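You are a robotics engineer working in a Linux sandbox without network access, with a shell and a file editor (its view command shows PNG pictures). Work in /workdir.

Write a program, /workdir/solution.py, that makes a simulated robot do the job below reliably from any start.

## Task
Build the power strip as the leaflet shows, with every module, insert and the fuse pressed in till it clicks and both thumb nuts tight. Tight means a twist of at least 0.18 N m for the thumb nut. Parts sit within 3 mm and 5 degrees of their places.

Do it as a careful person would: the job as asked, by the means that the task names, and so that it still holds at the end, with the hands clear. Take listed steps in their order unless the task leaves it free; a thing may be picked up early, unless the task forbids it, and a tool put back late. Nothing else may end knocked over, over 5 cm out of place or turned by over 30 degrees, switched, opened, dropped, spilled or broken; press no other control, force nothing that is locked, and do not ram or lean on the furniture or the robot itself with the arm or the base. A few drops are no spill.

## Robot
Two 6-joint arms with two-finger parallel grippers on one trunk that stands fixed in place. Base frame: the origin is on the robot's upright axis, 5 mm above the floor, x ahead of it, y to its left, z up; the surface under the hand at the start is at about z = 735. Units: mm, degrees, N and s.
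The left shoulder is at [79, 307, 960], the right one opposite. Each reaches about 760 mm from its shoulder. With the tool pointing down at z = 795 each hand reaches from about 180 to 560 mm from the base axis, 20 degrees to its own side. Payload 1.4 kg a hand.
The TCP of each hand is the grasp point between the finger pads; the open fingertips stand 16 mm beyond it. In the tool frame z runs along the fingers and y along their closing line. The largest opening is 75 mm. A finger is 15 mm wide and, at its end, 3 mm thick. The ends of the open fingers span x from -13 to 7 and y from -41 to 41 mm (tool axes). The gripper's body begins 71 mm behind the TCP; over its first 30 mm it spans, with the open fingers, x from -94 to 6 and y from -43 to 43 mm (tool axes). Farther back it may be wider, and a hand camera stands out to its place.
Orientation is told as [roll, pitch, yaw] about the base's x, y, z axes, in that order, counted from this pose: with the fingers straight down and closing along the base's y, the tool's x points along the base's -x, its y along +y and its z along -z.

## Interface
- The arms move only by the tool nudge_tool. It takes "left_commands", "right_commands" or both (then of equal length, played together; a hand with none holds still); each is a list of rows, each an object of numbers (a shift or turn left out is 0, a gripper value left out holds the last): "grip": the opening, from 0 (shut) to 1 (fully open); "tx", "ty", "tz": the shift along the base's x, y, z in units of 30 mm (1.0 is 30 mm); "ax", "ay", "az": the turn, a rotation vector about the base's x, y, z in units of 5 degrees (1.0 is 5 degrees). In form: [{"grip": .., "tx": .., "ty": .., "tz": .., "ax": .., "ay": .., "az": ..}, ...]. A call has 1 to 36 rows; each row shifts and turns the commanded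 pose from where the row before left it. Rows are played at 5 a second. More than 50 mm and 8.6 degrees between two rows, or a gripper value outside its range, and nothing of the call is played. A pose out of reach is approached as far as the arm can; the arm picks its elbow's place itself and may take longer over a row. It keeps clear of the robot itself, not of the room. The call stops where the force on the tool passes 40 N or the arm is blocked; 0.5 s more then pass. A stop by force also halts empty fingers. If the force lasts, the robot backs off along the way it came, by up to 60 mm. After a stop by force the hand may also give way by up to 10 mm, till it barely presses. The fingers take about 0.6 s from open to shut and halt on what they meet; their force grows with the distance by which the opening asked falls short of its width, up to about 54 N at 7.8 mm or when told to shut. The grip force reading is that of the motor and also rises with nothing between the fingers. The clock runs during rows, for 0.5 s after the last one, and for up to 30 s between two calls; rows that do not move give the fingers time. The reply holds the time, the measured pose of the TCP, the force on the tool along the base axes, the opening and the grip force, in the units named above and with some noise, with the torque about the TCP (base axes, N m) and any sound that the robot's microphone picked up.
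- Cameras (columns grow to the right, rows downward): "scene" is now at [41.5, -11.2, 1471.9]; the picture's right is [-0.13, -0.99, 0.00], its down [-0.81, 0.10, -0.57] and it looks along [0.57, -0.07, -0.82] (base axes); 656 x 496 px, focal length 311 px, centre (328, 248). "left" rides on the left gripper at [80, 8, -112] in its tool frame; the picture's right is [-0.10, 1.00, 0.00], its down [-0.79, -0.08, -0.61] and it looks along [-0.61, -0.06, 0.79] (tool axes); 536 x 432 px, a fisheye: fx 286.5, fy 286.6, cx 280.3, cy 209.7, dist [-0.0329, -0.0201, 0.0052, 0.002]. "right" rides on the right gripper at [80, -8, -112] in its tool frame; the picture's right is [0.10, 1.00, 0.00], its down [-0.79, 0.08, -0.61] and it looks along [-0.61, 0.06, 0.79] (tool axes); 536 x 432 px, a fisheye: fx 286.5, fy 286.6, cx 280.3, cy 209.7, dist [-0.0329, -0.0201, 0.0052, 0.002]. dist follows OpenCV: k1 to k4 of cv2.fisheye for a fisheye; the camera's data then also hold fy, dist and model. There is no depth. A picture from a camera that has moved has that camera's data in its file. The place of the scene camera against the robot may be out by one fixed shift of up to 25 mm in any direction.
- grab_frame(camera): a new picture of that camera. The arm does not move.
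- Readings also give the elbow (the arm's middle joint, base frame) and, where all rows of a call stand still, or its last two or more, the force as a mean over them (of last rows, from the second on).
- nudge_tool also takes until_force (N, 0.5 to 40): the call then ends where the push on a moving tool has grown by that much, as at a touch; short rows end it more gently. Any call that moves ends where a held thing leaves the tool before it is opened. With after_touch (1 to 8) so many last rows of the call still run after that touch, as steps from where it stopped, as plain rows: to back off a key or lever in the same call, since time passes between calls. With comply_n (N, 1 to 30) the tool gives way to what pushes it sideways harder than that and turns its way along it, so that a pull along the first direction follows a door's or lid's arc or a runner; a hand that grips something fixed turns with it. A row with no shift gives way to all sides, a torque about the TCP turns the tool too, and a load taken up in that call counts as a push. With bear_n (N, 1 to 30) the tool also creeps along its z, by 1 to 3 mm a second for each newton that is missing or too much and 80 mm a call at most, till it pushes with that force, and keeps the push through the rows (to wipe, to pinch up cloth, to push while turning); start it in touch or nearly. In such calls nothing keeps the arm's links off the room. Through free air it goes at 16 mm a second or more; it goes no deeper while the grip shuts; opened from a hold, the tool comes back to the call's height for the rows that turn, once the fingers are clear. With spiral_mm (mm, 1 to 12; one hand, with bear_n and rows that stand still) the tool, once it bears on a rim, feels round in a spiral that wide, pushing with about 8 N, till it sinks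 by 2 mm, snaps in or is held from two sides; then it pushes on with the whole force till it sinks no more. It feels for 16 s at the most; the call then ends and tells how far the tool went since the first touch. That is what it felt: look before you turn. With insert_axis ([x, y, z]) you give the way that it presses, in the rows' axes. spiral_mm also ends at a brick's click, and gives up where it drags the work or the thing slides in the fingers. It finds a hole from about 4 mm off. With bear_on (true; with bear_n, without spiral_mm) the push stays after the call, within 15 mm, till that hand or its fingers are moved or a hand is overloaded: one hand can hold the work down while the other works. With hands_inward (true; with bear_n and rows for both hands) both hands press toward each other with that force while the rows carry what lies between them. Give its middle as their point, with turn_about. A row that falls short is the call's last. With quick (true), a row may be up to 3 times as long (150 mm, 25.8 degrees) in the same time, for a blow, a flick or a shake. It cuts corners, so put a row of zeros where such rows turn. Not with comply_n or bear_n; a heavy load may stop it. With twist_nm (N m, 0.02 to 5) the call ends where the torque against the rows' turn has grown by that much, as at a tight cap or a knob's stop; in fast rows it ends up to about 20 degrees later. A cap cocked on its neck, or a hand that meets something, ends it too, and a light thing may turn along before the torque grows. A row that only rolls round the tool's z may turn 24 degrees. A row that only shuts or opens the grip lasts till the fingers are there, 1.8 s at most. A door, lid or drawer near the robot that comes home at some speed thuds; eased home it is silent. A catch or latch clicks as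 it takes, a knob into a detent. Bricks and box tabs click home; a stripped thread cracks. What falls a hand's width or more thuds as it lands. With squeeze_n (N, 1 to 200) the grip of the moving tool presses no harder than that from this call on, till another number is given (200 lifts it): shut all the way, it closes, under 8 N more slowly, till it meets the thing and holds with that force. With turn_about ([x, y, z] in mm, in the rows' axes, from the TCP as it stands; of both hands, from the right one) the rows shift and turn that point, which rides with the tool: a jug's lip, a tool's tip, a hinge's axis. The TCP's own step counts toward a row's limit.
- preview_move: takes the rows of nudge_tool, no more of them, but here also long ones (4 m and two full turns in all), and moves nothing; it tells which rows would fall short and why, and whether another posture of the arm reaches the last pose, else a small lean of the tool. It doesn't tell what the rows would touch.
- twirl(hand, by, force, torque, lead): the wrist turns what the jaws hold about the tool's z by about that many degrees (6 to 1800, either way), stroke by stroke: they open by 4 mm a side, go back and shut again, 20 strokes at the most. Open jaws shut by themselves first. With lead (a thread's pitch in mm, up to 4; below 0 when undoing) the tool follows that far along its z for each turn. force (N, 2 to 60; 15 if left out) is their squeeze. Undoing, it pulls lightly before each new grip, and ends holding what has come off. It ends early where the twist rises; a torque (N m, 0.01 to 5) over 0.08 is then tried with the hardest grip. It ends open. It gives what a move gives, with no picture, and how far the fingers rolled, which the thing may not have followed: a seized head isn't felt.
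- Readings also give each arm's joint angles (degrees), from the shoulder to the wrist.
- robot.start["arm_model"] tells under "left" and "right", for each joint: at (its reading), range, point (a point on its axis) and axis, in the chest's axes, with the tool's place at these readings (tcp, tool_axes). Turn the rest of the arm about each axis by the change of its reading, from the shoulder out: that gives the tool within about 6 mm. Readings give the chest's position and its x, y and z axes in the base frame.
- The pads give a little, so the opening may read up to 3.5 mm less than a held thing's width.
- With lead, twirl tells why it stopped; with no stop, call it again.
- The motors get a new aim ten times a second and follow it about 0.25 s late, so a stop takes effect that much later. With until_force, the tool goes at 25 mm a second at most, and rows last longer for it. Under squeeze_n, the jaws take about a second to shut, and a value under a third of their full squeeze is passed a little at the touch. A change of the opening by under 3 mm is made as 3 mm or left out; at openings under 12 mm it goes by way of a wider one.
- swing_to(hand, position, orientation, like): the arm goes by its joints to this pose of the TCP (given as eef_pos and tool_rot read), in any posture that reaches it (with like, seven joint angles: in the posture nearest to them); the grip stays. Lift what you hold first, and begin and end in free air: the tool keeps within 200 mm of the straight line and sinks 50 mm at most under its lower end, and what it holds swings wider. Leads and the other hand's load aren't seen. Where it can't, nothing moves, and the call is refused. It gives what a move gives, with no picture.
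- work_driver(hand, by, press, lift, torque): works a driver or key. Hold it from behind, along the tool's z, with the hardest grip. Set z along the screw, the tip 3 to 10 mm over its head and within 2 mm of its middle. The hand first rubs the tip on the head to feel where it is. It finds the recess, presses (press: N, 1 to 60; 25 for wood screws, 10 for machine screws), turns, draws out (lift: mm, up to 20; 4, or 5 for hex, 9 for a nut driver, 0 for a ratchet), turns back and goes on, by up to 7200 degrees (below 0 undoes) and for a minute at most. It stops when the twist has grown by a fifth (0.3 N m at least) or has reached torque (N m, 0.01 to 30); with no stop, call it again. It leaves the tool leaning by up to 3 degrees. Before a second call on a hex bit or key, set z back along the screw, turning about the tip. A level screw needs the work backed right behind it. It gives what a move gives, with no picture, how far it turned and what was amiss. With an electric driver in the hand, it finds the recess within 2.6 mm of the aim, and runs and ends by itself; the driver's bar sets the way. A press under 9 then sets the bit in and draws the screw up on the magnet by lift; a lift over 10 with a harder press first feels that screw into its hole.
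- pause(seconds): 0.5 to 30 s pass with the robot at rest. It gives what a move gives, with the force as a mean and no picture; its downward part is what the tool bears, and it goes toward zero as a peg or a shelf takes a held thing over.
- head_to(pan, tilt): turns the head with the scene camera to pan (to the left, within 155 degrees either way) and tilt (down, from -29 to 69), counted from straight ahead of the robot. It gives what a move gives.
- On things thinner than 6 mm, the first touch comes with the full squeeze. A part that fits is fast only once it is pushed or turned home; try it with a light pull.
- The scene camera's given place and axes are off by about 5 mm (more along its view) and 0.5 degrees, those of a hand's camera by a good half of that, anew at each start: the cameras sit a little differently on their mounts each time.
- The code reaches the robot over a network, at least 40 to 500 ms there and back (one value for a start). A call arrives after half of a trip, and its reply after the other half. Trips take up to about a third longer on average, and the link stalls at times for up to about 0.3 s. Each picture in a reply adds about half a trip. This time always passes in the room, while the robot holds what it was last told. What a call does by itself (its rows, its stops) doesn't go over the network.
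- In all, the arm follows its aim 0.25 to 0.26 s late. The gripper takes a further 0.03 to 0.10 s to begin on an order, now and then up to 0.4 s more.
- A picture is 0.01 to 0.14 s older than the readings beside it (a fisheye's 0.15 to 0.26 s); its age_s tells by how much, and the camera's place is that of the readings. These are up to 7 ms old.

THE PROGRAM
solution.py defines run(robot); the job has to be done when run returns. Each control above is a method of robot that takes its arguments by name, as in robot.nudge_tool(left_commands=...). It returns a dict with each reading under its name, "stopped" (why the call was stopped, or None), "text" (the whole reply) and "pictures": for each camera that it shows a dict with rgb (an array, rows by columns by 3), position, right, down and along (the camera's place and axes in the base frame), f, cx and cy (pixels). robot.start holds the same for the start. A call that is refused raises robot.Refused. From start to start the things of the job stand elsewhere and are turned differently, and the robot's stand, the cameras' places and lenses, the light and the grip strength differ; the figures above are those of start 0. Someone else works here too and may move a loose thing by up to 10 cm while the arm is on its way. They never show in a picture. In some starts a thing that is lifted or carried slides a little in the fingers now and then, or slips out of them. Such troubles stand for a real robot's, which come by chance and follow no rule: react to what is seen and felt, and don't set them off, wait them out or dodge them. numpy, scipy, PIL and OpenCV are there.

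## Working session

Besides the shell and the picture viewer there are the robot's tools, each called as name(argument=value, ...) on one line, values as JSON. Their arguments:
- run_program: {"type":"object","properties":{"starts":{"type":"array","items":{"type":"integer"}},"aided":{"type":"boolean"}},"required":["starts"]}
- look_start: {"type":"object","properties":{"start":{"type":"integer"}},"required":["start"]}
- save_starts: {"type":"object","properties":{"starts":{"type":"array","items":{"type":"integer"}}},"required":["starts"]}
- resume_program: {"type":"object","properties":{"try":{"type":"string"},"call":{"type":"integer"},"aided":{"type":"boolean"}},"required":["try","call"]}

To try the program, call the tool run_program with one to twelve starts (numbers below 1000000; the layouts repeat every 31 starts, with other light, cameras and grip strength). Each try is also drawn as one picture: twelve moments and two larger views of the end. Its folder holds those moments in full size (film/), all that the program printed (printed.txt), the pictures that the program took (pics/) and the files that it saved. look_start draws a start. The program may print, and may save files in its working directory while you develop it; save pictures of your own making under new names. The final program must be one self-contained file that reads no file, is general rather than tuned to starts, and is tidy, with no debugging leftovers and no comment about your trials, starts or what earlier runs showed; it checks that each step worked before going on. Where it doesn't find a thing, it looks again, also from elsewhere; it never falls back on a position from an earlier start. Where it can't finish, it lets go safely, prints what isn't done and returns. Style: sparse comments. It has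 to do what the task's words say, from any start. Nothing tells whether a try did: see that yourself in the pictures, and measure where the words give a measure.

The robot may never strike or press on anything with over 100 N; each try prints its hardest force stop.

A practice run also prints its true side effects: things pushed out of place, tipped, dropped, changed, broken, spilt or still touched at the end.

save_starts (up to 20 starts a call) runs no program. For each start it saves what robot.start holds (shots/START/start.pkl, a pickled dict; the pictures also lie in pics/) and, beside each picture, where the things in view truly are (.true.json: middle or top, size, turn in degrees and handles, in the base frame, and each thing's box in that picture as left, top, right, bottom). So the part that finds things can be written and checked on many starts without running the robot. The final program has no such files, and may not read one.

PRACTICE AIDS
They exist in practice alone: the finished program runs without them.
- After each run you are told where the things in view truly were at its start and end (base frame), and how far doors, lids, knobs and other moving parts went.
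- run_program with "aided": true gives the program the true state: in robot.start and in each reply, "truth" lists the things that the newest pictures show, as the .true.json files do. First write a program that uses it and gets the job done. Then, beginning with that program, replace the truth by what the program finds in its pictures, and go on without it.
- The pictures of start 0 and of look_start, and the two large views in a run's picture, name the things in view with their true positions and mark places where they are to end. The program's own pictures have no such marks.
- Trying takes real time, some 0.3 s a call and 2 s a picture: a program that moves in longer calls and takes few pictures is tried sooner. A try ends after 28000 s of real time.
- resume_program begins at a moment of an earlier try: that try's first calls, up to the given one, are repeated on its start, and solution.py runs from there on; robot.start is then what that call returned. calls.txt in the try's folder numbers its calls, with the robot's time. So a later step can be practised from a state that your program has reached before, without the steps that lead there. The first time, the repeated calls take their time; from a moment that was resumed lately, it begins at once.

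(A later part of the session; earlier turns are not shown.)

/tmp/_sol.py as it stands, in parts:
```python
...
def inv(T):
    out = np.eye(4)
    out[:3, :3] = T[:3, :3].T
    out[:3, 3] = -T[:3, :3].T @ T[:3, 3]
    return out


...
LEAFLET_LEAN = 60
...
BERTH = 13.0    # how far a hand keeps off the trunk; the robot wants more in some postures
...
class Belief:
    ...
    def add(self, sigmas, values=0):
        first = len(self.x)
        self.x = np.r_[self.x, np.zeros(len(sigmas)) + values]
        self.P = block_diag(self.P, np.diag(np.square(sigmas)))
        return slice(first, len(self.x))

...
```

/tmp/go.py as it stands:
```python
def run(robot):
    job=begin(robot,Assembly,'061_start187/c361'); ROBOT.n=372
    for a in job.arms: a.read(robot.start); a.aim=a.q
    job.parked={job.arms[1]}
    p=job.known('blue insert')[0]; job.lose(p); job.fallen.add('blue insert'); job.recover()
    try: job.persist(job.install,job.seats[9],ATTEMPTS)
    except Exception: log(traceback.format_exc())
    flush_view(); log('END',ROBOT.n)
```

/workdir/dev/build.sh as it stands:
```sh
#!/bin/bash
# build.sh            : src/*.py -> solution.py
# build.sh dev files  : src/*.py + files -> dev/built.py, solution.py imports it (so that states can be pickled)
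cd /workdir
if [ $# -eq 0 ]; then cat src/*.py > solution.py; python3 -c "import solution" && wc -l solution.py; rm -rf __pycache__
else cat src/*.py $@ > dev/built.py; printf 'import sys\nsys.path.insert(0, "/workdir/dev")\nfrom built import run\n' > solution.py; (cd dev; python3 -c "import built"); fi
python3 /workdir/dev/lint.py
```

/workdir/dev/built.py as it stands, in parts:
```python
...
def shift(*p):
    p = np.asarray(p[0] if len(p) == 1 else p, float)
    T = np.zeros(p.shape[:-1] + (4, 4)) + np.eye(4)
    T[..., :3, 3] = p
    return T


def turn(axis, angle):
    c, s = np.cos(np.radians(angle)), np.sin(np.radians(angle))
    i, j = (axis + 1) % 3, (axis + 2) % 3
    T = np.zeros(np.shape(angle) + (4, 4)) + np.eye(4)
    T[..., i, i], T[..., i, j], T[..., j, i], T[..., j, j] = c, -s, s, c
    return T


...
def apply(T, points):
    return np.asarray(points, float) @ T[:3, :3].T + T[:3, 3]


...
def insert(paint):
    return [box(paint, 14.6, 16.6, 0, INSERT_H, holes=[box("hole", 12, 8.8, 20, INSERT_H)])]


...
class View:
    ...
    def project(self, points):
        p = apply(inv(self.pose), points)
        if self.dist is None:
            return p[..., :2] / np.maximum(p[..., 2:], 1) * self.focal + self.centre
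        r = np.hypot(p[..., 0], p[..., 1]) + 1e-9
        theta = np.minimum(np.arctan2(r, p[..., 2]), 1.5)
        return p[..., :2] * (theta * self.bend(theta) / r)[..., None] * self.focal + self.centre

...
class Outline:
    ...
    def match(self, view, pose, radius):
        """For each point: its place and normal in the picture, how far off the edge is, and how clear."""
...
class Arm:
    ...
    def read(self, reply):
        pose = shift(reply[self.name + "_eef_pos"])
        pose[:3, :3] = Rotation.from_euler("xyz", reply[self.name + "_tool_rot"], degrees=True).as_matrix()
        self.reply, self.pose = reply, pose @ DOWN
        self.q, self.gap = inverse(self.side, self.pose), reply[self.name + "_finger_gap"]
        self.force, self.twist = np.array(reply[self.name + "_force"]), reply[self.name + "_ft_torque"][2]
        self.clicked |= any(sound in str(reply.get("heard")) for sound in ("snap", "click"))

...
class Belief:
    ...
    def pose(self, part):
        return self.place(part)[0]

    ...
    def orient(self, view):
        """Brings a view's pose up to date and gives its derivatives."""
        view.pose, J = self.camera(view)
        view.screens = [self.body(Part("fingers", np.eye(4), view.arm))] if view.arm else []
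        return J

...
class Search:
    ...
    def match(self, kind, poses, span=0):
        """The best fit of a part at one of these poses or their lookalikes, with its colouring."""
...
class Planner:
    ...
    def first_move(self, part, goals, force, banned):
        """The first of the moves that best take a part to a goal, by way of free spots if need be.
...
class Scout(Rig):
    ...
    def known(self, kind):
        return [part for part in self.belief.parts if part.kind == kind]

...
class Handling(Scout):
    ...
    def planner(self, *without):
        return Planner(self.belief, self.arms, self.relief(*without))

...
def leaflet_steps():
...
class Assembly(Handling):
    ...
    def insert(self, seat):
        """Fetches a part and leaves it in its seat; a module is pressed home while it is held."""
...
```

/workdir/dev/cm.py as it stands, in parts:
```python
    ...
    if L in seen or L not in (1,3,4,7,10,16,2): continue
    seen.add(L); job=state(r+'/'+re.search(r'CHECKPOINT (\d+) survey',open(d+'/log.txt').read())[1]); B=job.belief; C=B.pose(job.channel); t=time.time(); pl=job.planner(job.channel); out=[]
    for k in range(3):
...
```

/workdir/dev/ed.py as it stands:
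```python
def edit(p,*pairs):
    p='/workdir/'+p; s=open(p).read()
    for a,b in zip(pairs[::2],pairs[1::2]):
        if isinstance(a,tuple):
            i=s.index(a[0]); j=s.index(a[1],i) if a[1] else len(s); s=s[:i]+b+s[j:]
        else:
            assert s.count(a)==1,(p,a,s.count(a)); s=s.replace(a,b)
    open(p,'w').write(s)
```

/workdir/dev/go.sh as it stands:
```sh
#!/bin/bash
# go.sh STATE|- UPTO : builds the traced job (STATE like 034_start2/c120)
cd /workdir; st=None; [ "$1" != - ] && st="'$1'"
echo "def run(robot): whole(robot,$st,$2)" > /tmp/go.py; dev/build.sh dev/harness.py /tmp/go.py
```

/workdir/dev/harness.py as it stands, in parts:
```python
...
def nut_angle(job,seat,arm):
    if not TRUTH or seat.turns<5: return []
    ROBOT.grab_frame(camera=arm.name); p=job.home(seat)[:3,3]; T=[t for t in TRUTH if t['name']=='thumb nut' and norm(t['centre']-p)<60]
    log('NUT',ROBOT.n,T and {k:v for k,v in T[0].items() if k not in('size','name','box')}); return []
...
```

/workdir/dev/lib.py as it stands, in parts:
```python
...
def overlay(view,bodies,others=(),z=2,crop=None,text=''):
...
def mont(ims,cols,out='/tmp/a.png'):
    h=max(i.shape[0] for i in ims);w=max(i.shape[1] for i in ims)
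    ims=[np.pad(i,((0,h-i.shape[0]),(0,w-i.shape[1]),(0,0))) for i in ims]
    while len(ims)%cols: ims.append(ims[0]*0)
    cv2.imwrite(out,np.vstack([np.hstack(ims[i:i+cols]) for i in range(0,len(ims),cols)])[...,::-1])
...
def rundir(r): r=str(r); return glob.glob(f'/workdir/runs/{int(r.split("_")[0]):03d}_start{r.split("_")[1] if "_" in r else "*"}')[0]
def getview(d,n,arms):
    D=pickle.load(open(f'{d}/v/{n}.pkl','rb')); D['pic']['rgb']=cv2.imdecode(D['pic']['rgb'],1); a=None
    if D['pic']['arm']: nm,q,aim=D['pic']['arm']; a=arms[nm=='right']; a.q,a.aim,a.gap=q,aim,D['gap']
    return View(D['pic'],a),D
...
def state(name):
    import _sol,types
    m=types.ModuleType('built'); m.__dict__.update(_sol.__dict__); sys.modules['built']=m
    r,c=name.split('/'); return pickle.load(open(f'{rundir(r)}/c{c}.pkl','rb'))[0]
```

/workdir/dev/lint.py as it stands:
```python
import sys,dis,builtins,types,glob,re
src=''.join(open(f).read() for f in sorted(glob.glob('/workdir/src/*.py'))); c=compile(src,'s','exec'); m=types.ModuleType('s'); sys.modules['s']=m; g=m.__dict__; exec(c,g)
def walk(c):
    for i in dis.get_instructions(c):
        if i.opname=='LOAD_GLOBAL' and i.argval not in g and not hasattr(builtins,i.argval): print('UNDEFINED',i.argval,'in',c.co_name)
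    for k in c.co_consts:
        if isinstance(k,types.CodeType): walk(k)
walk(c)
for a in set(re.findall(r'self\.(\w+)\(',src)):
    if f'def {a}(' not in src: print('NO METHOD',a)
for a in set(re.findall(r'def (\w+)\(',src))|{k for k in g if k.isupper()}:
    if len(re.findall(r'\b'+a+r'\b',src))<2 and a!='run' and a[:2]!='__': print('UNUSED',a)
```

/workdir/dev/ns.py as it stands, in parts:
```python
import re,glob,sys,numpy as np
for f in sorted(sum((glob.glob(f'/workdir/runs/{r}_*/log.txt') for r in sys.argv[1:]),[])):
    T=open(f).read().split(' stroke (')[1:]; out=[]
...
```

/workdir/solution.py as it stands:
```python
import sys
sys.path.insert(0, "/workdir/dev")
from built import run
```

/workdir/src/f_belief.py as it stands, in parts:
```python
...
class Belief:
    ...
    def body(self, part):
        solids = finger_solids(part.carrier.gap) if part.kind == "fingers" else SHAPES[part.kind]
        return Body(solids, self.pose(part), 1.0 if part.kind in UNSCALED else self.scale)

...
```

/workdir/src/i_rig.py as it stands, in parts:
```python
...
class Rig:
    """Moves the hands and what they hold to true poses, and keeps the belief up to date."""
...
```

resume_program(try="061_start187", call=372, aided=true)

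```text
start 187: the program ran to its end; ended at 1242 s after 106 calls; force stops 7, the hardest at 65 N; side effects: none; picture: runs/062_start187/film.png
truly, at the start (base frame, mm): module channel middle [499.0, 116.0, 759.0], turned -73.0 degrees; end block middle [413.0, 418.0, 747.0], turned 168.0 degrees; end block middle [400.0, -49.0, 747.0], turned 64.0 degrees; strip cover middle [360.0, 174.0, 742.0], turned 97.0 degrees; fuse module middle [317.0, -140.0, 750.0], turned 131.0 degrees; mains module middle [238.0, 399.0, 750.0], turned 144.0 degrees; mains module middle [495.0, -344.0, 750.0], turned -99.0 degrees; mains module middle [573.0, -253.0, 750.0], turned 111.0 degrees; charger module middle [365.0, 505.0, 750.0], turned 61.0 degrees; data module middle [239.0, 487.0, 750.0], turned 100.0 degrees; data insert middle [598.0, 550.0, 740.0], turned 88.0 degrees; data insert middle [442.0, 482.0, 740.0], turned 77.0 degrees; fuse carrier middle [455.0, -258.0, 740.0], turned 175.0 degrees; thumb nut middle [215.0, 209.0, 740.0], turned 43.0 degrees; thumb nut middle [312.0, -40.0, 740.0], turned 13.0 degrees; fuse block middle [385.0, -239.0, 742.0], turned -82.0 degrees
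truly, at the end (base frame, mm): module channel middle [499.0, 116.0, 759.0], turned -73.0 degrees; end block middle [453.0, 265.0, 753.0], turned -73.0 degrees; end block middle [544.0, -32.0, 753.0], turned 108.0 degrees; strip cover middle [360.0, 174.0, 742.0], turned 97.0 degrees; fuse module middle [465.0, 226.0, 755.0], turned 106.0 degrees; mains module middle [479.0, 182.0, 756.0], turned 107.0 degrees; mains module middle [492.0, 138.0, 755.0], turned -74.0 degrees; mains module middle [505.0, 94.0, 756.0], turned -73.0 degrees; charger module middle [519.0, 51.0, 756.0], turned -73.0 degrees; data module middle [532.0, 6.0, 755.0], turned -73.0 degrees; data insert middle [744.0, 580.0, 740.0], turned 160.0 degrees; data insert middle [442.0, 482.0, 740.0], turned 77.0 degrees; fuse carrier middle [465.0, 226.0, 769.0], turned -122.0 degrees; thumb nut middle [215.0, 209.0, 740.0], turned 43.0 degrees; thumb nut middle [312.0, -40.0, 740.0], turned 13.0 degrees; visiting cards middle [416.0, -437.0, 761.0], turned 14.0 degrees
blue insert: the left arm stopped short: stopped in row 21 (left hand): the force on the tool passed its limit at 47 N (the readings are from after the stop); the commanded pose is now the measured one
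blue insert: the left arm stopped short: stopped in row 31 (left hand): the force on the tool passed its limit at 40 N (the readings are from after the stop); the commanded pose is now the measured one
blue insert: the left arm stopped short: stopped in row 16 (left hand): the force on the tool passed its limit at 57 N (the readings are from after the stop); the commanded pose is now the measured one
blue insert: the left arm stopped short: stopped in row 32 (left hand): the force on the tool passed its limit at 61 N (the readings are from after the stop); the commanded pose is now the measured one
blue insert: the left arm stopped short: stopped in row 32 (left hand): the force on the tool passed its limit at 48 N (the readings are from after the stop); the commanded pose is now the measured one
blue insert: the left arm stopped short: stopped in row 23 (left hand): the force on the tool passed its limit at 49 N (the readings are from after the stop); the commanded pose is now the measured one
blue insert: the left arm stopped short: stopped in row 17 (left hand): the force on the tool passed its limit at 65 N (the readings are from after the stop); the commanded pose is now the measured one
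```

```bash
cd /workdir && export OMP_NUM_THREADS=1; python3 dev/lg.py 062_187 | cut -c1-420 | head -12; grep -n -i "leaflet" src/*.py | cut -c1-190; ls shots | tr '\n' ' '; ls shots/0 shots/0/pics
```

```text
 372 recover 379 seek blue insert 383 fingertips (0) 4.3 left 56 383 fingertips (0) 4.1 left 56 s2[-1 -2.8 -4] 393 seek blue insert 397 fingertips (0) 4.4 left -56 397 fingertips (0) 4.4 left -56 s2[-1.4 -.6 -3] 407 seek blue insert 415 fingertips (0) inf left 0 415 fingertips (0) 5.4 left -64
TROUBLE 418 the left arm stopped short: stopped in row 21 (left hand): the force on the tool passed its limit at 47 N 418 recover 425 fingertips (0) inf left 0 425 fingertips (0) 5.7 left 64
TROUBLE 428 the left arm stopped short: stopped in row 31 (left hand): the force on the tool passed its limit at 40 N 428 recover 435 fingertips (0) inf left 0 435 fingertips (0) 7.4 left -64
TROUBLE 438 the left arm stopped short: stopped in row 16 (left hand): the force on the tool passed its limit at 57 N 438 recover 445 fingertips (0) inf left 0 445 fingertips (0) 7.7 left 64
TROUBLE 448 the left arm stopped short: stopped in row 32 (left hand): the force on the tool passed its limit at 61 N 448 recover 455 fingertips (0) inf left 0 455 fingertips (0) 7.7 left 64
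TROUBLE 458 the left arm stopped short: stopped in row 32 (left hand): the force on the tool passed its limit at 48 N 458 recover 465 fingertips (0) inf left 0 465 fingertips (0) 8.3 left -72
TROUBLE 468 the left arm stopped short: stopped in row 23 (left hand): the force on the tool passed its limit at 49 N 468 recover 475 fingertips (0) inf left 0 475 fingertips (0) 9.4 left -64
TROUBLE 478 the left arm stopped short: stopped in row 17 (left hand): the force on the tool passed its limit at 65 N
Traceback (most recent call last):
File "/workdir/dev/built.py", line 2405, in run try: job.persist(job.install,job.seats[9],ATTEMPTS)
File "/workdir/dev/built.py", line 2029, in persist step(seat)
File "/workdir/dev/built.py", line 2041, in install self.insert(seat)
src/c_parts.py:48:    "leaflet": [box("metal", 420, 300, -4, 0, y=159), drawing(135.5, 71.5, 0), drawing(0, 78, -0.25),
src/c_parts.py:51:UNSCALED, ROUND = ("fingers", "leaflet"), ("fuse", "nut")
src/c_parts.py:53:LEAFLET_LEAN = 60
src/g_find.py:171:    def leaflet(self, channel):
src/g_find.py:172:        """The pose of the leaflet, which stands somewhere behind the channel."""
src/g_find.py:174:        poses = [shift(channel[:3, 3]) @ turn(2, yaw) @ shift(x, y, 0) @ turn(2, skew) @ turn(0, LEAFLET_LEAN)
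src/g_find.py:176:        return self.best_fit(Body(SHAPES["leaflet"], None), self.belief.bodies(), poses, 65)
src/i_rig.py:31:    def boards(self, leaflet):
src/i_rig.py:32:        """Lumps for the leaflet's board, and for those of other jobs that may stand about in line with it beyond the kit."""
src/i_rig.py:33:        along = apply(inv(leaflet), [body.pose[:3, 3] for body in self.belief.bodies()])[:, 0]
src/i_rig.py:35:        return [apply(leaflet, [(x, y + up, z) for x in ends for up, z in ((0, front), (40, -40))])
src/i_rig.py:42:            if part.kind == "leaflet":
src/j_scout.py:13:        leaflet = search.leaflet(belief.pose(self.channel)).pose
src/j_scout.py:14:        belief.put(Part("leaflet"), None, raised(leaflet, belief.table - leaflet[2, 3]), 3 * LYING)
src/k_job.py:234:def leaflet_steps():
src/k_job.py:246:    """Carries out the leaflet's steps."""
src/k_job.py:250:        self.seats = leaflet_steps()
0 1 10 11 12 13 14 15 16 17 18 19 2 20 21 22 23 24 25 26 27 28 29 3 30 4 5 6 7 8 9 shots/0:
pics
start.pkl

shots/0/pics:
000_left.json
000_left.png
000_left.true.json
000_right.json
000_right.png
000_right.true.json
000_scene.json
000_scene.png
000_scene.true.json
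```

```bash
cd /workdir && export OMP_NUM_THREADS=1; cat > dev/wall.py <<'E'
import sys,os,re; sys.path.insert(0,'/workdir/dev')
from lib import *
ims=[]; done=set()
for d in sorted(glob.glob('/workdir/runs/0[456]*_start*'))[::-1]:
    r,s=re.match(r'.*/(\d+)_start(\d+)',d).groups()
    if int(s)%31 in done or not os.path.exists(d+'/log.txt'): continue
    m=re.search(r'CHECKPOINT (\d+) survey',open(d+'/log.txt').read())
    if not m: continue
    try: job=state(f'{r}_{s}/{m[1]}'); v,D=getview(d,int(m[1]),job.arms); B=job.belief; B.orient(v)
    except Exception as e: continue
    done.add(int(s)%31)
    L=B.pose(job.known('leaflet')[0])@turn(0,-LEAFLET_LEAN)
    P=np.array([apply(inv(L),B.pose(p)[:3,3]) for p in B.parts if p.kind!='leaflet'])
    print(int(s)%31,np.round(P[P[:,1].argmax()][:2]),np.round(P[0,:2]),end='; ')
    # top view in leaflet frame
    X,Y=np.meshgrid(np.arange(-800,800,5.),np.arange(400,-500,-5.)); pts=apply(L,np.stack([X,Y,0*X],-1).reshape(-1,3))
    uv=v.project(pts); uv=uv[0] if isinstance(uv,tuple) else uv
    im=cv2.remap(np.asarray(v.rgb).astype('uint8'),*uv[:,:2].T.reshape(2,*X.shape).astype('float32'),cv2.INTER_LINEAR)
    for y in (100,200,300): im[(400-y)//5,::4]=(255,0,0)
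    cv2.putText(im,str(int(s)%31),(3,14),0,.45,(255,255,0),1); ims.append(im)
mont(ims,5)
E
python3 dev/wall.py
```

```text
5 [-223.  -57.] [   6. -171.]; 4 [441.  70.] [  30. -106.]; 3 [-380.   67.] [ -13. -108.]; 2 [-321.   40.] [  -0. -124.]; 1 [-399.   63.] [ 35. -88.]; 0 [-322.   60.] [-34. -76.]; 30 [-293.  -23.] [  47. -119.]; 29 [-400.   37.] [ -68. -105.]; 28 [316.  16.] [ -21. -151.]; 27 [155. -32.] [-105. -146.]; 25 [309.  98.] [  -5. -121.]; 24 [312. 117.] [ 143. -104.]; 23 [381.  95.] [134. -77.]; 22 [404.  28.] [  25. -126.]; 21 [-420.   13.] [  6. -62.]; 20 [322.  75.] [  21. -165.]; 19 [ 96. -44.] [ -23. -120.]; 17 [419.   6.] [  -6. -149.]; 16 [-277.   45.] [  10. -144.]; 15 [ 87. -36.] [ -24. -144.]; 14 [298. -73.] [  14. -104.]; 13 [-104.  -36.] [  -0. -124.]; 12 [294.  82.] [ -10. -100.]; 11 [407.  57.] [  -1. -150.]; 7 [-290.   82.] [ -9. -82.]; 26 [-266.  126.] [  14. -143.]; 6 [-273.  101.] [  21. -147.]; 18 [342.  90.] [  11. -119.]; 10 [-249.   26.] [  -1. -150.]; 9 [-306.   76.] [  14. -135.]; 8 [355.  56.] [   4. -134.]; 
```

View /tmp/a.png

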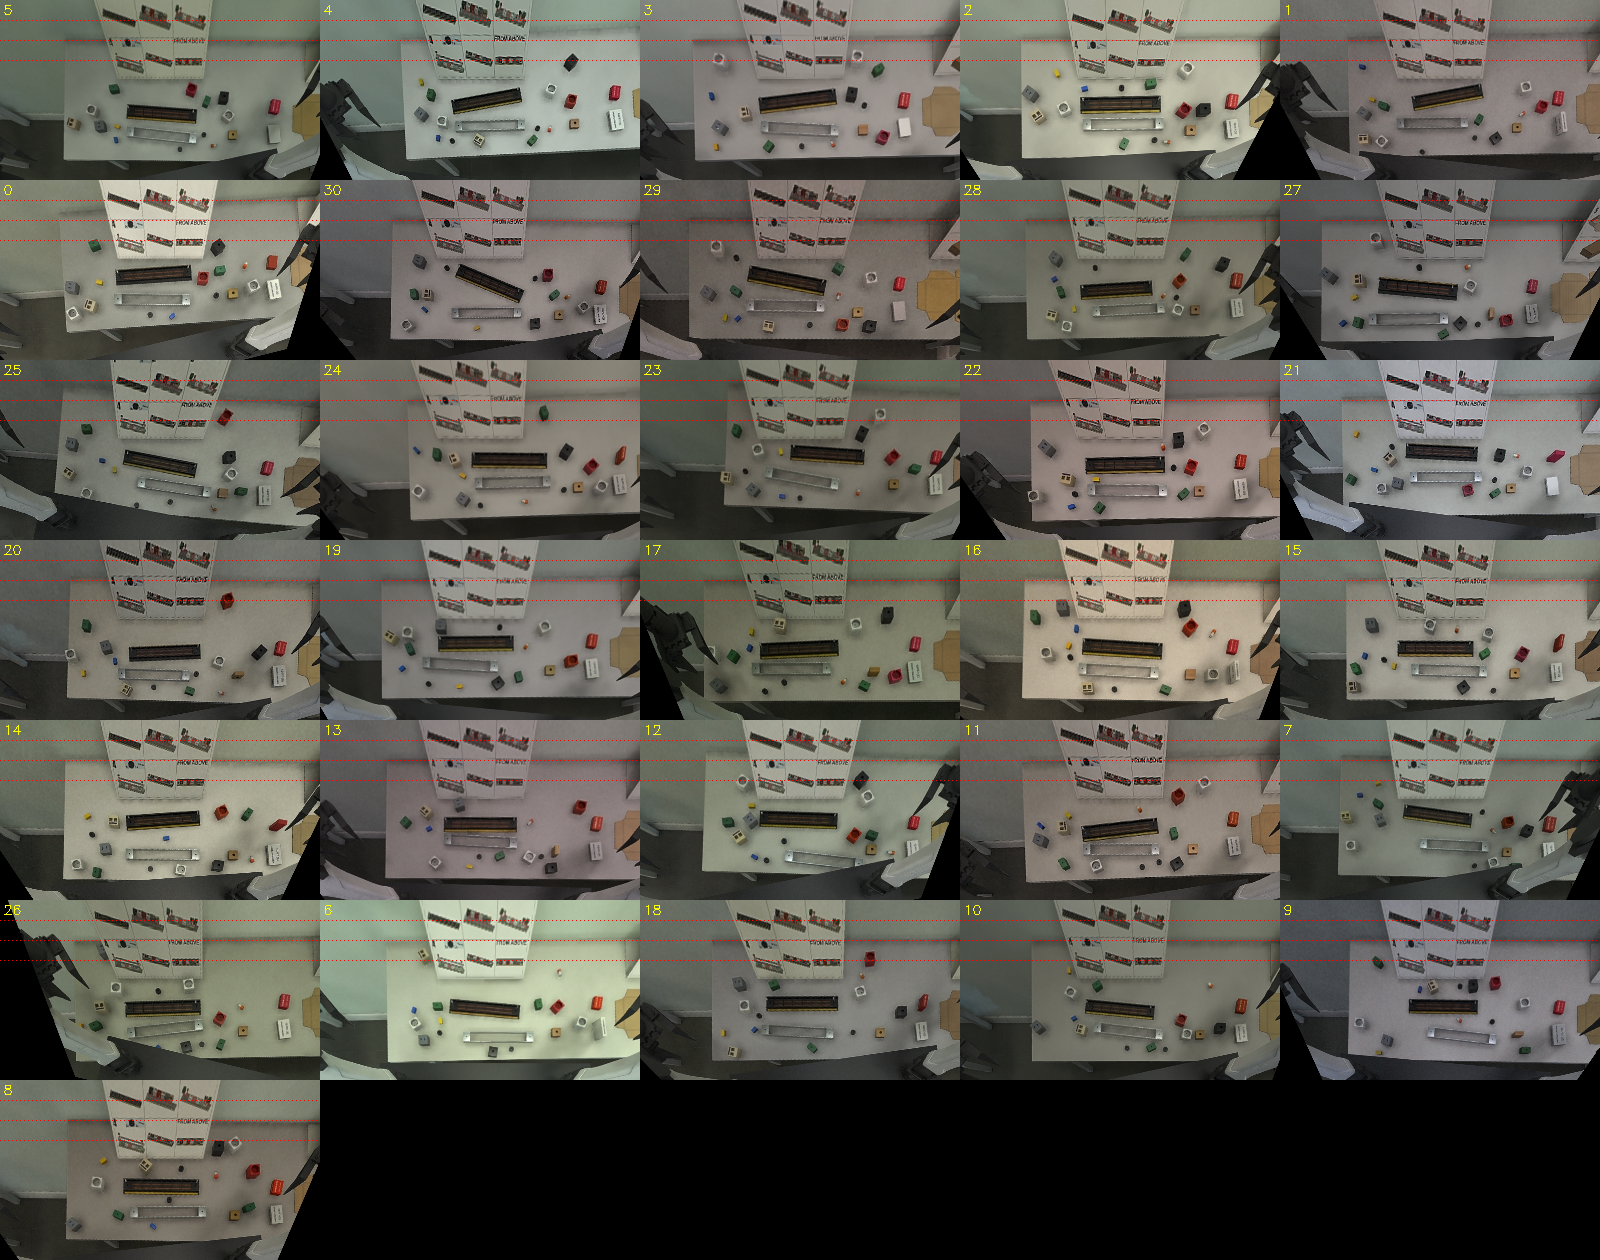

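```bash
cd /workdir && export OMP_NUM_THREADS=1; python3 - <<'E'
import sys; sys.path.insert(0,'dev')
from ed import edit
edit('src/i_rig.py','''        """Lumps for the leaflet's board, and for those of other jobs that may stand about in line with it beyond the kit."""
''','''        """Lumps for the leaflet's board, the wall behind it and other boards that may stand in line with it beyond the kit."""
''','''        return [apply(leaflet, [(x, y + up, z) for x in ends for up, z in ((0, front), (40, -40))])
                for *ends, front in spans for y in range(0, 320, 15)]
''','''        wall = apply(leaflet @ turn(0, -LEAFLET_LEAN), [(x, y, 900) for x in (-1500, 1500) for y in (205, 900)])
        return [wall] + [apply(leaflet, [(x, y + up, z) for x in ends for up, z in ((0, front), (40, -40))])
                         for *ends, front in spans for y in range(0, 320, 15)]
''')
E
cat > dev/wall2.py <<'E'
import sys,os,re; sys.path.insert(0,'/workdir/dev')
from lib import *
done=set(); _b=Rig.boards
for d in sorted(glob.glob('/workdir/runs/0[456]*_start*'))[::-1]:
    r,s=re.match(r'.*/(\d+)_start(\d+)',d).groups()
    if int(s)%31 in done or not os.path.exists(d+'/log.txt'): continue
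    m=re.search(r'CHECKPOINT (\d+) survey',open(d+'/log.txt').read())
    if not m: continue
    try: job=state(f'{r}_{s}/{m[1]}'); B=job.belief
    except Exception as e: continue
    done.add(int(s)%31)
    if int(s)%2!=int(sys.argv[1]): continue
    for a in job.arms: a.berth=BERTH
    L=B.pose(job.known('leaflet')[0])@turn(0,-LEAFLET_LEAN)
    for p in B.parts[2:]:
        P=apply(inv(L),B.pose(p)[:3,3])
        if P[1]<55: continue
        seat=[x for x in leaflet_steps() if x.kind==p.kind][0]; goal=B.pose(job.channel)@shift(np.array([seat.x,0,seat.z+seat.drops[0]])*B.scale); out=[]
        for f in (lambda s,l:_b(s,l)[1:],_b):
            Rig.boards=f
            try: out.append(job.planner(p).first_move(p,[(goal,0)],10,[]).cost)
            except Trouble: out.append(-1)
        print(int(s)%31,p.kind,np.round(P[:2]),np.round(out,1),flush=True)
E
python3 dev/wall2.py 0 > /tmp/w0 & python3 dev/wall2.py 1 > /tmp/w1; wait; cat /tmp/w0 /tmp/w1
```

```text
4 fuse module [441.  70.] [inf inf]
0 end block [-322.   60.] [15.5 15.5]
25 red module [309.  98.] [11.2 11.2]
23 white module [381.  95.] [9.7 9.7]
11 white module [407.  57.] [14.8 14.8]
26 charger [-266.  126.] [inf inf]
9 end block [-306.   76.] [10.6 10.6]
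3 white module [-380.   67.] [31.1 31.1]
1 blue insert [-399.   63.] [20.8 20.8]
24 end block [312. 117.] [23.1 23.1]
20 red module [322.  75.] [9.4 9.4]
12 white module [-275.   66.] [13.7 13.7]
12 fuse module [294.  82.] [8. 8.]
7 yellow insert [-290.   82.] [30.3 30.3]
6 data module [-273.  101.] [24.8 24.8]
18 red module [342.  90.] [10.2 10.2]
8 white module [355.  56.] [8.7 8.7]
```

```bash
cd /workdir && export OMP_NUM_THREADS=1; dev/build.sh dev/harness.py /tmp/go.py
```

```text
(no output)
```

resume_program(try="061_start187", call=372, aided=true)

```text
start 187: the program ran to its end; ended at 1185 s after 96 calls; force stops 0; side effects: none; picture: runs/063_start187/film.png
truly, at the start (base frame, mm): module channel middle [499.0, 116.0, 759.0], turned -73.0 degrees; end block middle [413.0, 418.0, 747.0], turned 168.0 degrees; end block middle [400.0, -49.0, 747.0], turned 64.0 degrees; strip cover middle [360.0, 174.0, 742.0], turned 97.0 degrees; fuse module middle [317.0, -140.0, 750.0], turned 131.0 degrees; mains module middle [238.0, 399.0, 750.0], turned 144.0 degrees; mains module middle [495.0, -344.0, 750.0], turned -99.0 degrees; mains module middle [573.0, -253.0, 750.0], turned 111.0 degrees; charger module middle [365.0, 505.0, 750.0], turned 61.0 degrees; data module middle [239.0, 487.0, 750.0], turned 100.0 degrees; data insert middle [598.0, 550.0, 740.0], turned 88.0 degrees; data insert middle [442.0, 482.0, 740.0], turned 77.0 degrees; fuse carrier middle [455.0, -258.0, 740.0], turned 175.0 degrees; thumb nut middle [215.0, 209.0, 740.0], turned 43.0 degrees; thumb nut middle [312.0, -40.0, 740.0], turned 13.0 degrees; fuse block middle [385.0, -239.0, 742.0], turned -82.0 degrees
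truly, at the end (base frame, mm): module channel middle [499.0, 116.0, 759.0], turned -73.0 degrees; end block middle [544.0, -32.0, 753.0], turned 108.0 degrees; strip cover middle [360.0, 174.0, 742.0], turned 97.0 degrees; fuse module middle [465.0, 226.0, 755.0], turned 106.0 degrees; mains module middle [479.0, 182.0, 756.0], turned 107.0 degrees; mains module middle [492.0, 138.0, 755.0], turned -74.0 degrees; mains module middle [505.0, 94.0, 756.0], turned -73.0 degrees; charger module middle [519.0, 51.0, 756.0], turned -73.0 degrees; data module middle [532.0, 6.0, 755.0], turned -73.0 degrees; data insert middle [529.0, 17.0, 771.0], turned -73.0 degrees; data insert middle [442.0, 482.0, 740.0], turned 77.0 degrees; thumb nut middle [215.0, 209.0, 740.0], turned 43.0 degrees; thumb nut middle [312.0, -40.0, 740.0], turned 13.0 degrees; power strip leaflet middle [682.0, 172.0, 865.0], turned -84.0 degrees; visiting cards middle [416.0, -437.0, 761.0], turned 14.0 degrees; fuse block middle [385.0, -239.0, 742.0], turned -82.0 degrees
```

```bash
cd /workdir && export OMP_NUM_THREADS=1; cat > dev/lf.py <<'E'
import sys,os,re; sys.path.insert(0,'/workdir/dev')
from lib import *
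ims=[]
for s in sys.argv[1:]:
    d=rundir(s); m=re.search(r'CHECKPOINT (\d+) survey',open(d+'/log.txt').read())
    job=state(f'{s}/{m[1]}'); v,D=getview(d,int(m[1]),job.arms); B=job.belief; B.orient(v)
    ims.append(overlay(v,[B.body(job.known('leaflet')[0])],z=2,crop=220,text=s))
    print(s,[l.strip() for l in open(d+'/log.txt') if 'leaflet' in l][:3], sum('leaflet' in l for l in open(d+'/log.txt')))
mont(ims,3)
E
python3 dev/lf.py 61_180 61_186 61_190 61_179 61_187 61_191; sed -n 155,186p src/g_find.py; grep -n "def anchor" -A22 src/f_belief.py; sed -n 14,30p src/c_parts.py; sed -n 46,54p src/c_parts.py
```

```text
61_180 ['see 6 leaflet 0.93 180 [1.1 0.7 -7.0]'] 1
61_186 ['see 6 leaflet 0.86 198 [0.3 -0.1 -1.5]'] 1
61_190 ['see 6 leaflet 0.89 150 [5.6 1.6 -10.3]'] 1
61_179 ['see 6 leaflet 0.87 152 [4.5 3.0 -11.2]'] 1
61_187 ['see 6 leaflet 0.89 179 [4.9 1.6 -11.4]'] 1
61_191 ['see 6 leaflet 0.80 161 [2.9 4.8 -24.2]'] 1
            return False
        for other in set(MODULES) - {kind} if kind in MODULES and fit.pose[2, 2] > 0.9 else ():
            rival = self.match(other, [fit.pose])
            if rival.share - fit.share > 0.1 * (fit.colour - rival.colour) + 0.3 * (1 - rival.count / fit.count):
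                return False
        return self.view.shows(self.view.project(corners)).mean() > 0.85

    def colouring(self, kind, pose, others):
        """How much more a part's colour shows inside its outline than just around it."""
        body = Body(SHAPES[kind][:1 if kind == "fuse" else None], pose, self.belief.scale)
        free, like = self.usable & ~self.covered(others), self.likeness(kind)
        inside = self.covered([body], 1)
        away = ndimage.distance_transform_edt(~inside)
        inner, outer = like[inside & free], like[(away > 2) & (away < 7) & free]
        return inner.sum() / (len(inner) + 1) - outer.sum() / (len(outer) + 1)

    def leaflet(self, channel):
        """The pose of the leaflet, which stands somewhere behind the channel."""
        yaw = wrap(bearing(channel[:3, 0]) + 90, 180) - 90
        poses = [shift(channel[:3, 3]) @ turn(2, yaw) @ shift(x, y, 0) @ turn(2, skew) @ turn(0, LEAFLET_LEAN)
                 for x in (-120, 0, 120) for y in (100, 220) for skew in range(-20, 21, 4)]
        return self.best_fit(Body(SHAPES["leaflet"], None), self.belief.bodies(), poses, 65)

    def ground(self):
        """The cells of the grid that this view shows as bare table, as something unknown, and at all."""
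        away = GRID + self.belief.table * UP - self.view.eye
        shown = (self.flat(self.usable, 0) > 0.9) & (norm(away[..., :2], axis=-1) < -1.5 * away[..., 2])
        free = shown & (self.flat(self.covered(self.belief.bodies(), 11), 0) < 0.1)
        bare = opened((self.flat(self.plain, 0) > 0.5) | ~free, 12)
        return free & bare, free & ~bare, shown


216:    def anchor(self, view, channel, least=0.66):
217-        """Learns from the channel, even if it has been shoved or the arm is far off. Each part on it blurs the fit."""
218-        doubts = [(self.slots[view.arm][name], factor * np.array(FLAWS[name][1]))
219-                  for name, factor in (("zeros", 0.05), ("base", 0.12), ("drift", 4))]
220-        least -= 0.01 * sum(part.carrier is channel for part in self.parts)
221-        return self.measure(view, channel, least, [*doubts, (channel.slots, [2, 2, 0, 0, 0, 0.7])])
222-
223-    def verify(self, view, part):
224-        """Learns from a part, even if it has slid a little."""
225-        lying = [(part.slots, LYING), (self.slots[view.arm]["drift"], [0.7, 0.7, 1.5, 0, 0, 0])]
226-        return self.measure(view, part, 0.62, {view.arm: [(part.slots, SLIDE)], None: lying}.get(part.carrier, ()))
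227-
228-    def review(self, view, part, again=True):
229-        """Turns a loose part another way round if it then fits better; gives by how much the best way wins."""
230-        self.orient(view)
231-        body, others = self.assembly(part)
232-        if part.kind in MODULES and not part.unsure and body.pose[:3, 2] @ unit(view.eye - body.pose[:3, 3]) < 0.3:
233-            return 0    # all sides but its face look alike
234-        flat = body.pose[2, 3] < resting(part.kind, self.scale, body.pose, self.table + 4)[2, 3]
235-
236-        def laid(pose):
237-            return resting(part.kind, self.scale, pose, self.table) if flat else pose
238-
def mains(paint):
    return module(paint, rod(paint, 38.7, 20, MODULE_H)) + [rod("hole", 4.9, 20, 20.1, x=x) for x in (-9.6, 9.6)]


def insert(paint):
    return [box(paint, 14.6, 16.6, 0, INSERT_H, holes=[box("hole", 12, 8.8, 20, INSERT_H)])]


def drawing(x, y, slant):
    corners = [(x + u, y + v + slant * u, z) for z in (0.1, 0) for u, v in ((-59, -12), (59, -12), (59, 12), (-59, 12))]
    return wedge("dark", corners, [(0, 1), (1, 2), (2, 3), (3, 0)])


SHAPES = {
    "channel": [box("black", 368, 75.7, 2.1, FLOOR), box("stripe", 352.7, 7.2, FLOOR, FLOOR + 0.1, y=-32.4)]
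    + [box("black", 1.9, 46.4, FLOOR, 14.1, x=k * BAY) for k in range(-3, 4)]
    + [solid for s in (-1, 1) for solid in (
    "fuse": [rod("orange", 17.5, 20.3, 31.4), rod("cream", 12, 5.1, 20.3), rod("metal", 11.4, 0.4, 5.1)],
    "nut": [rod("dark", 24.9, 5, NUT_H, holes=[rod("dark", 6, 5, NUT_H)]), rod("dark", 13, 0, 5)],
    "leaflet": [box("metal", 420, 300, -4, 0, y=159), drawing(135.5, 71.5, 0), drawing(0, 78, -0.25),
                drawing(-134, 197, -0.25), rod("dark", 22, 0, 0.1, x=-121, y=133)],
}
UNSCALED, ROUND = ("fingers", "leaflet"), ("fuse", "nut")
MODULES = ("fuse module", "white module", "red module", "white module", "charger", "data module")
LEAFLET_LEAN = 60
YAWS = turn(2, np.arange(0, 360, 15))
```

View /tmp/a.png

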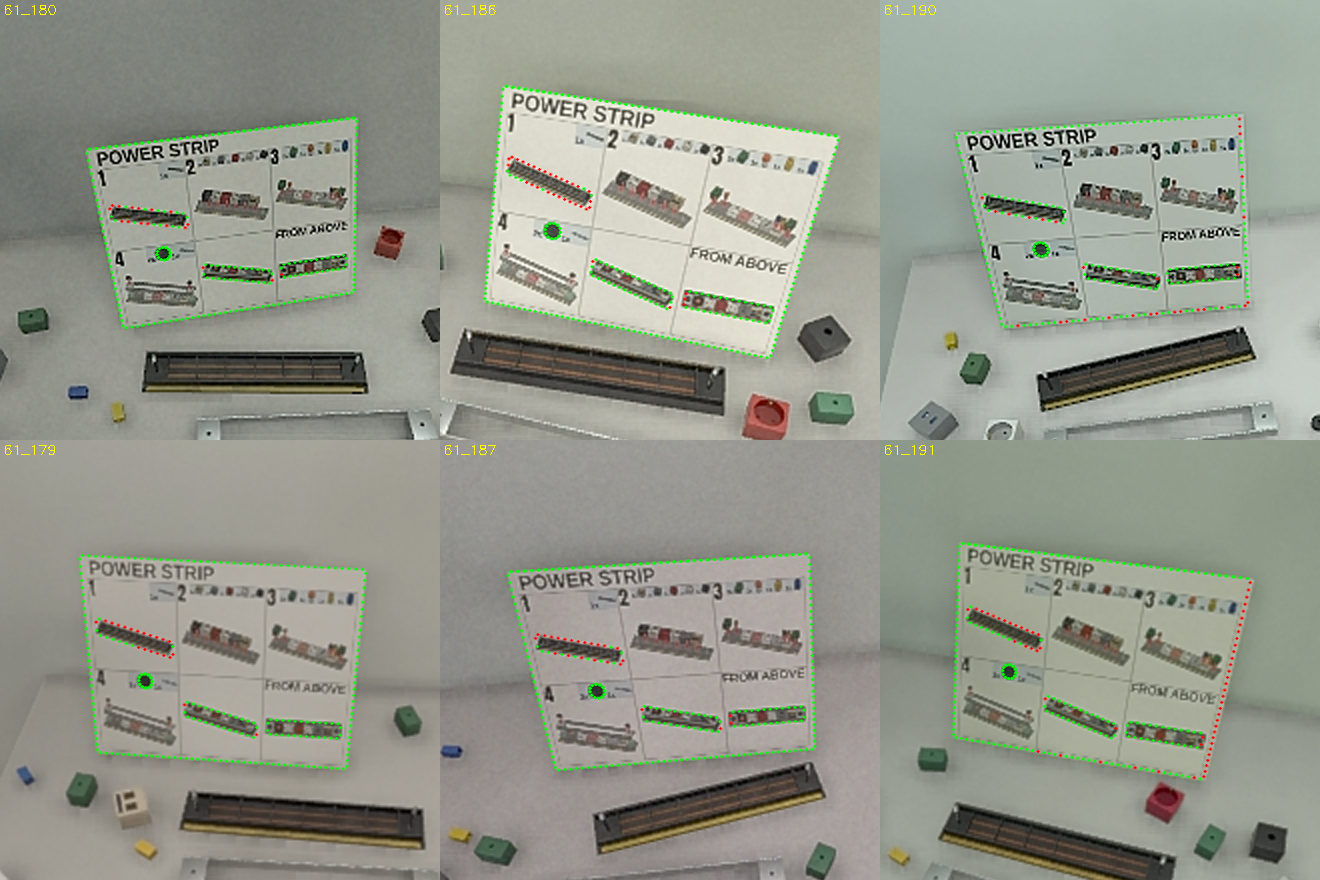

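```bash
cd /workdir && export OMP_NUM_THREADS=1; sed -i 's/if not TRUTH or seat.turns<5: return \[\]/if not TRUTH or not seat.snug: return []/' dev/harness.py; dev/go.sh - 15
```

```text
(no output)
```

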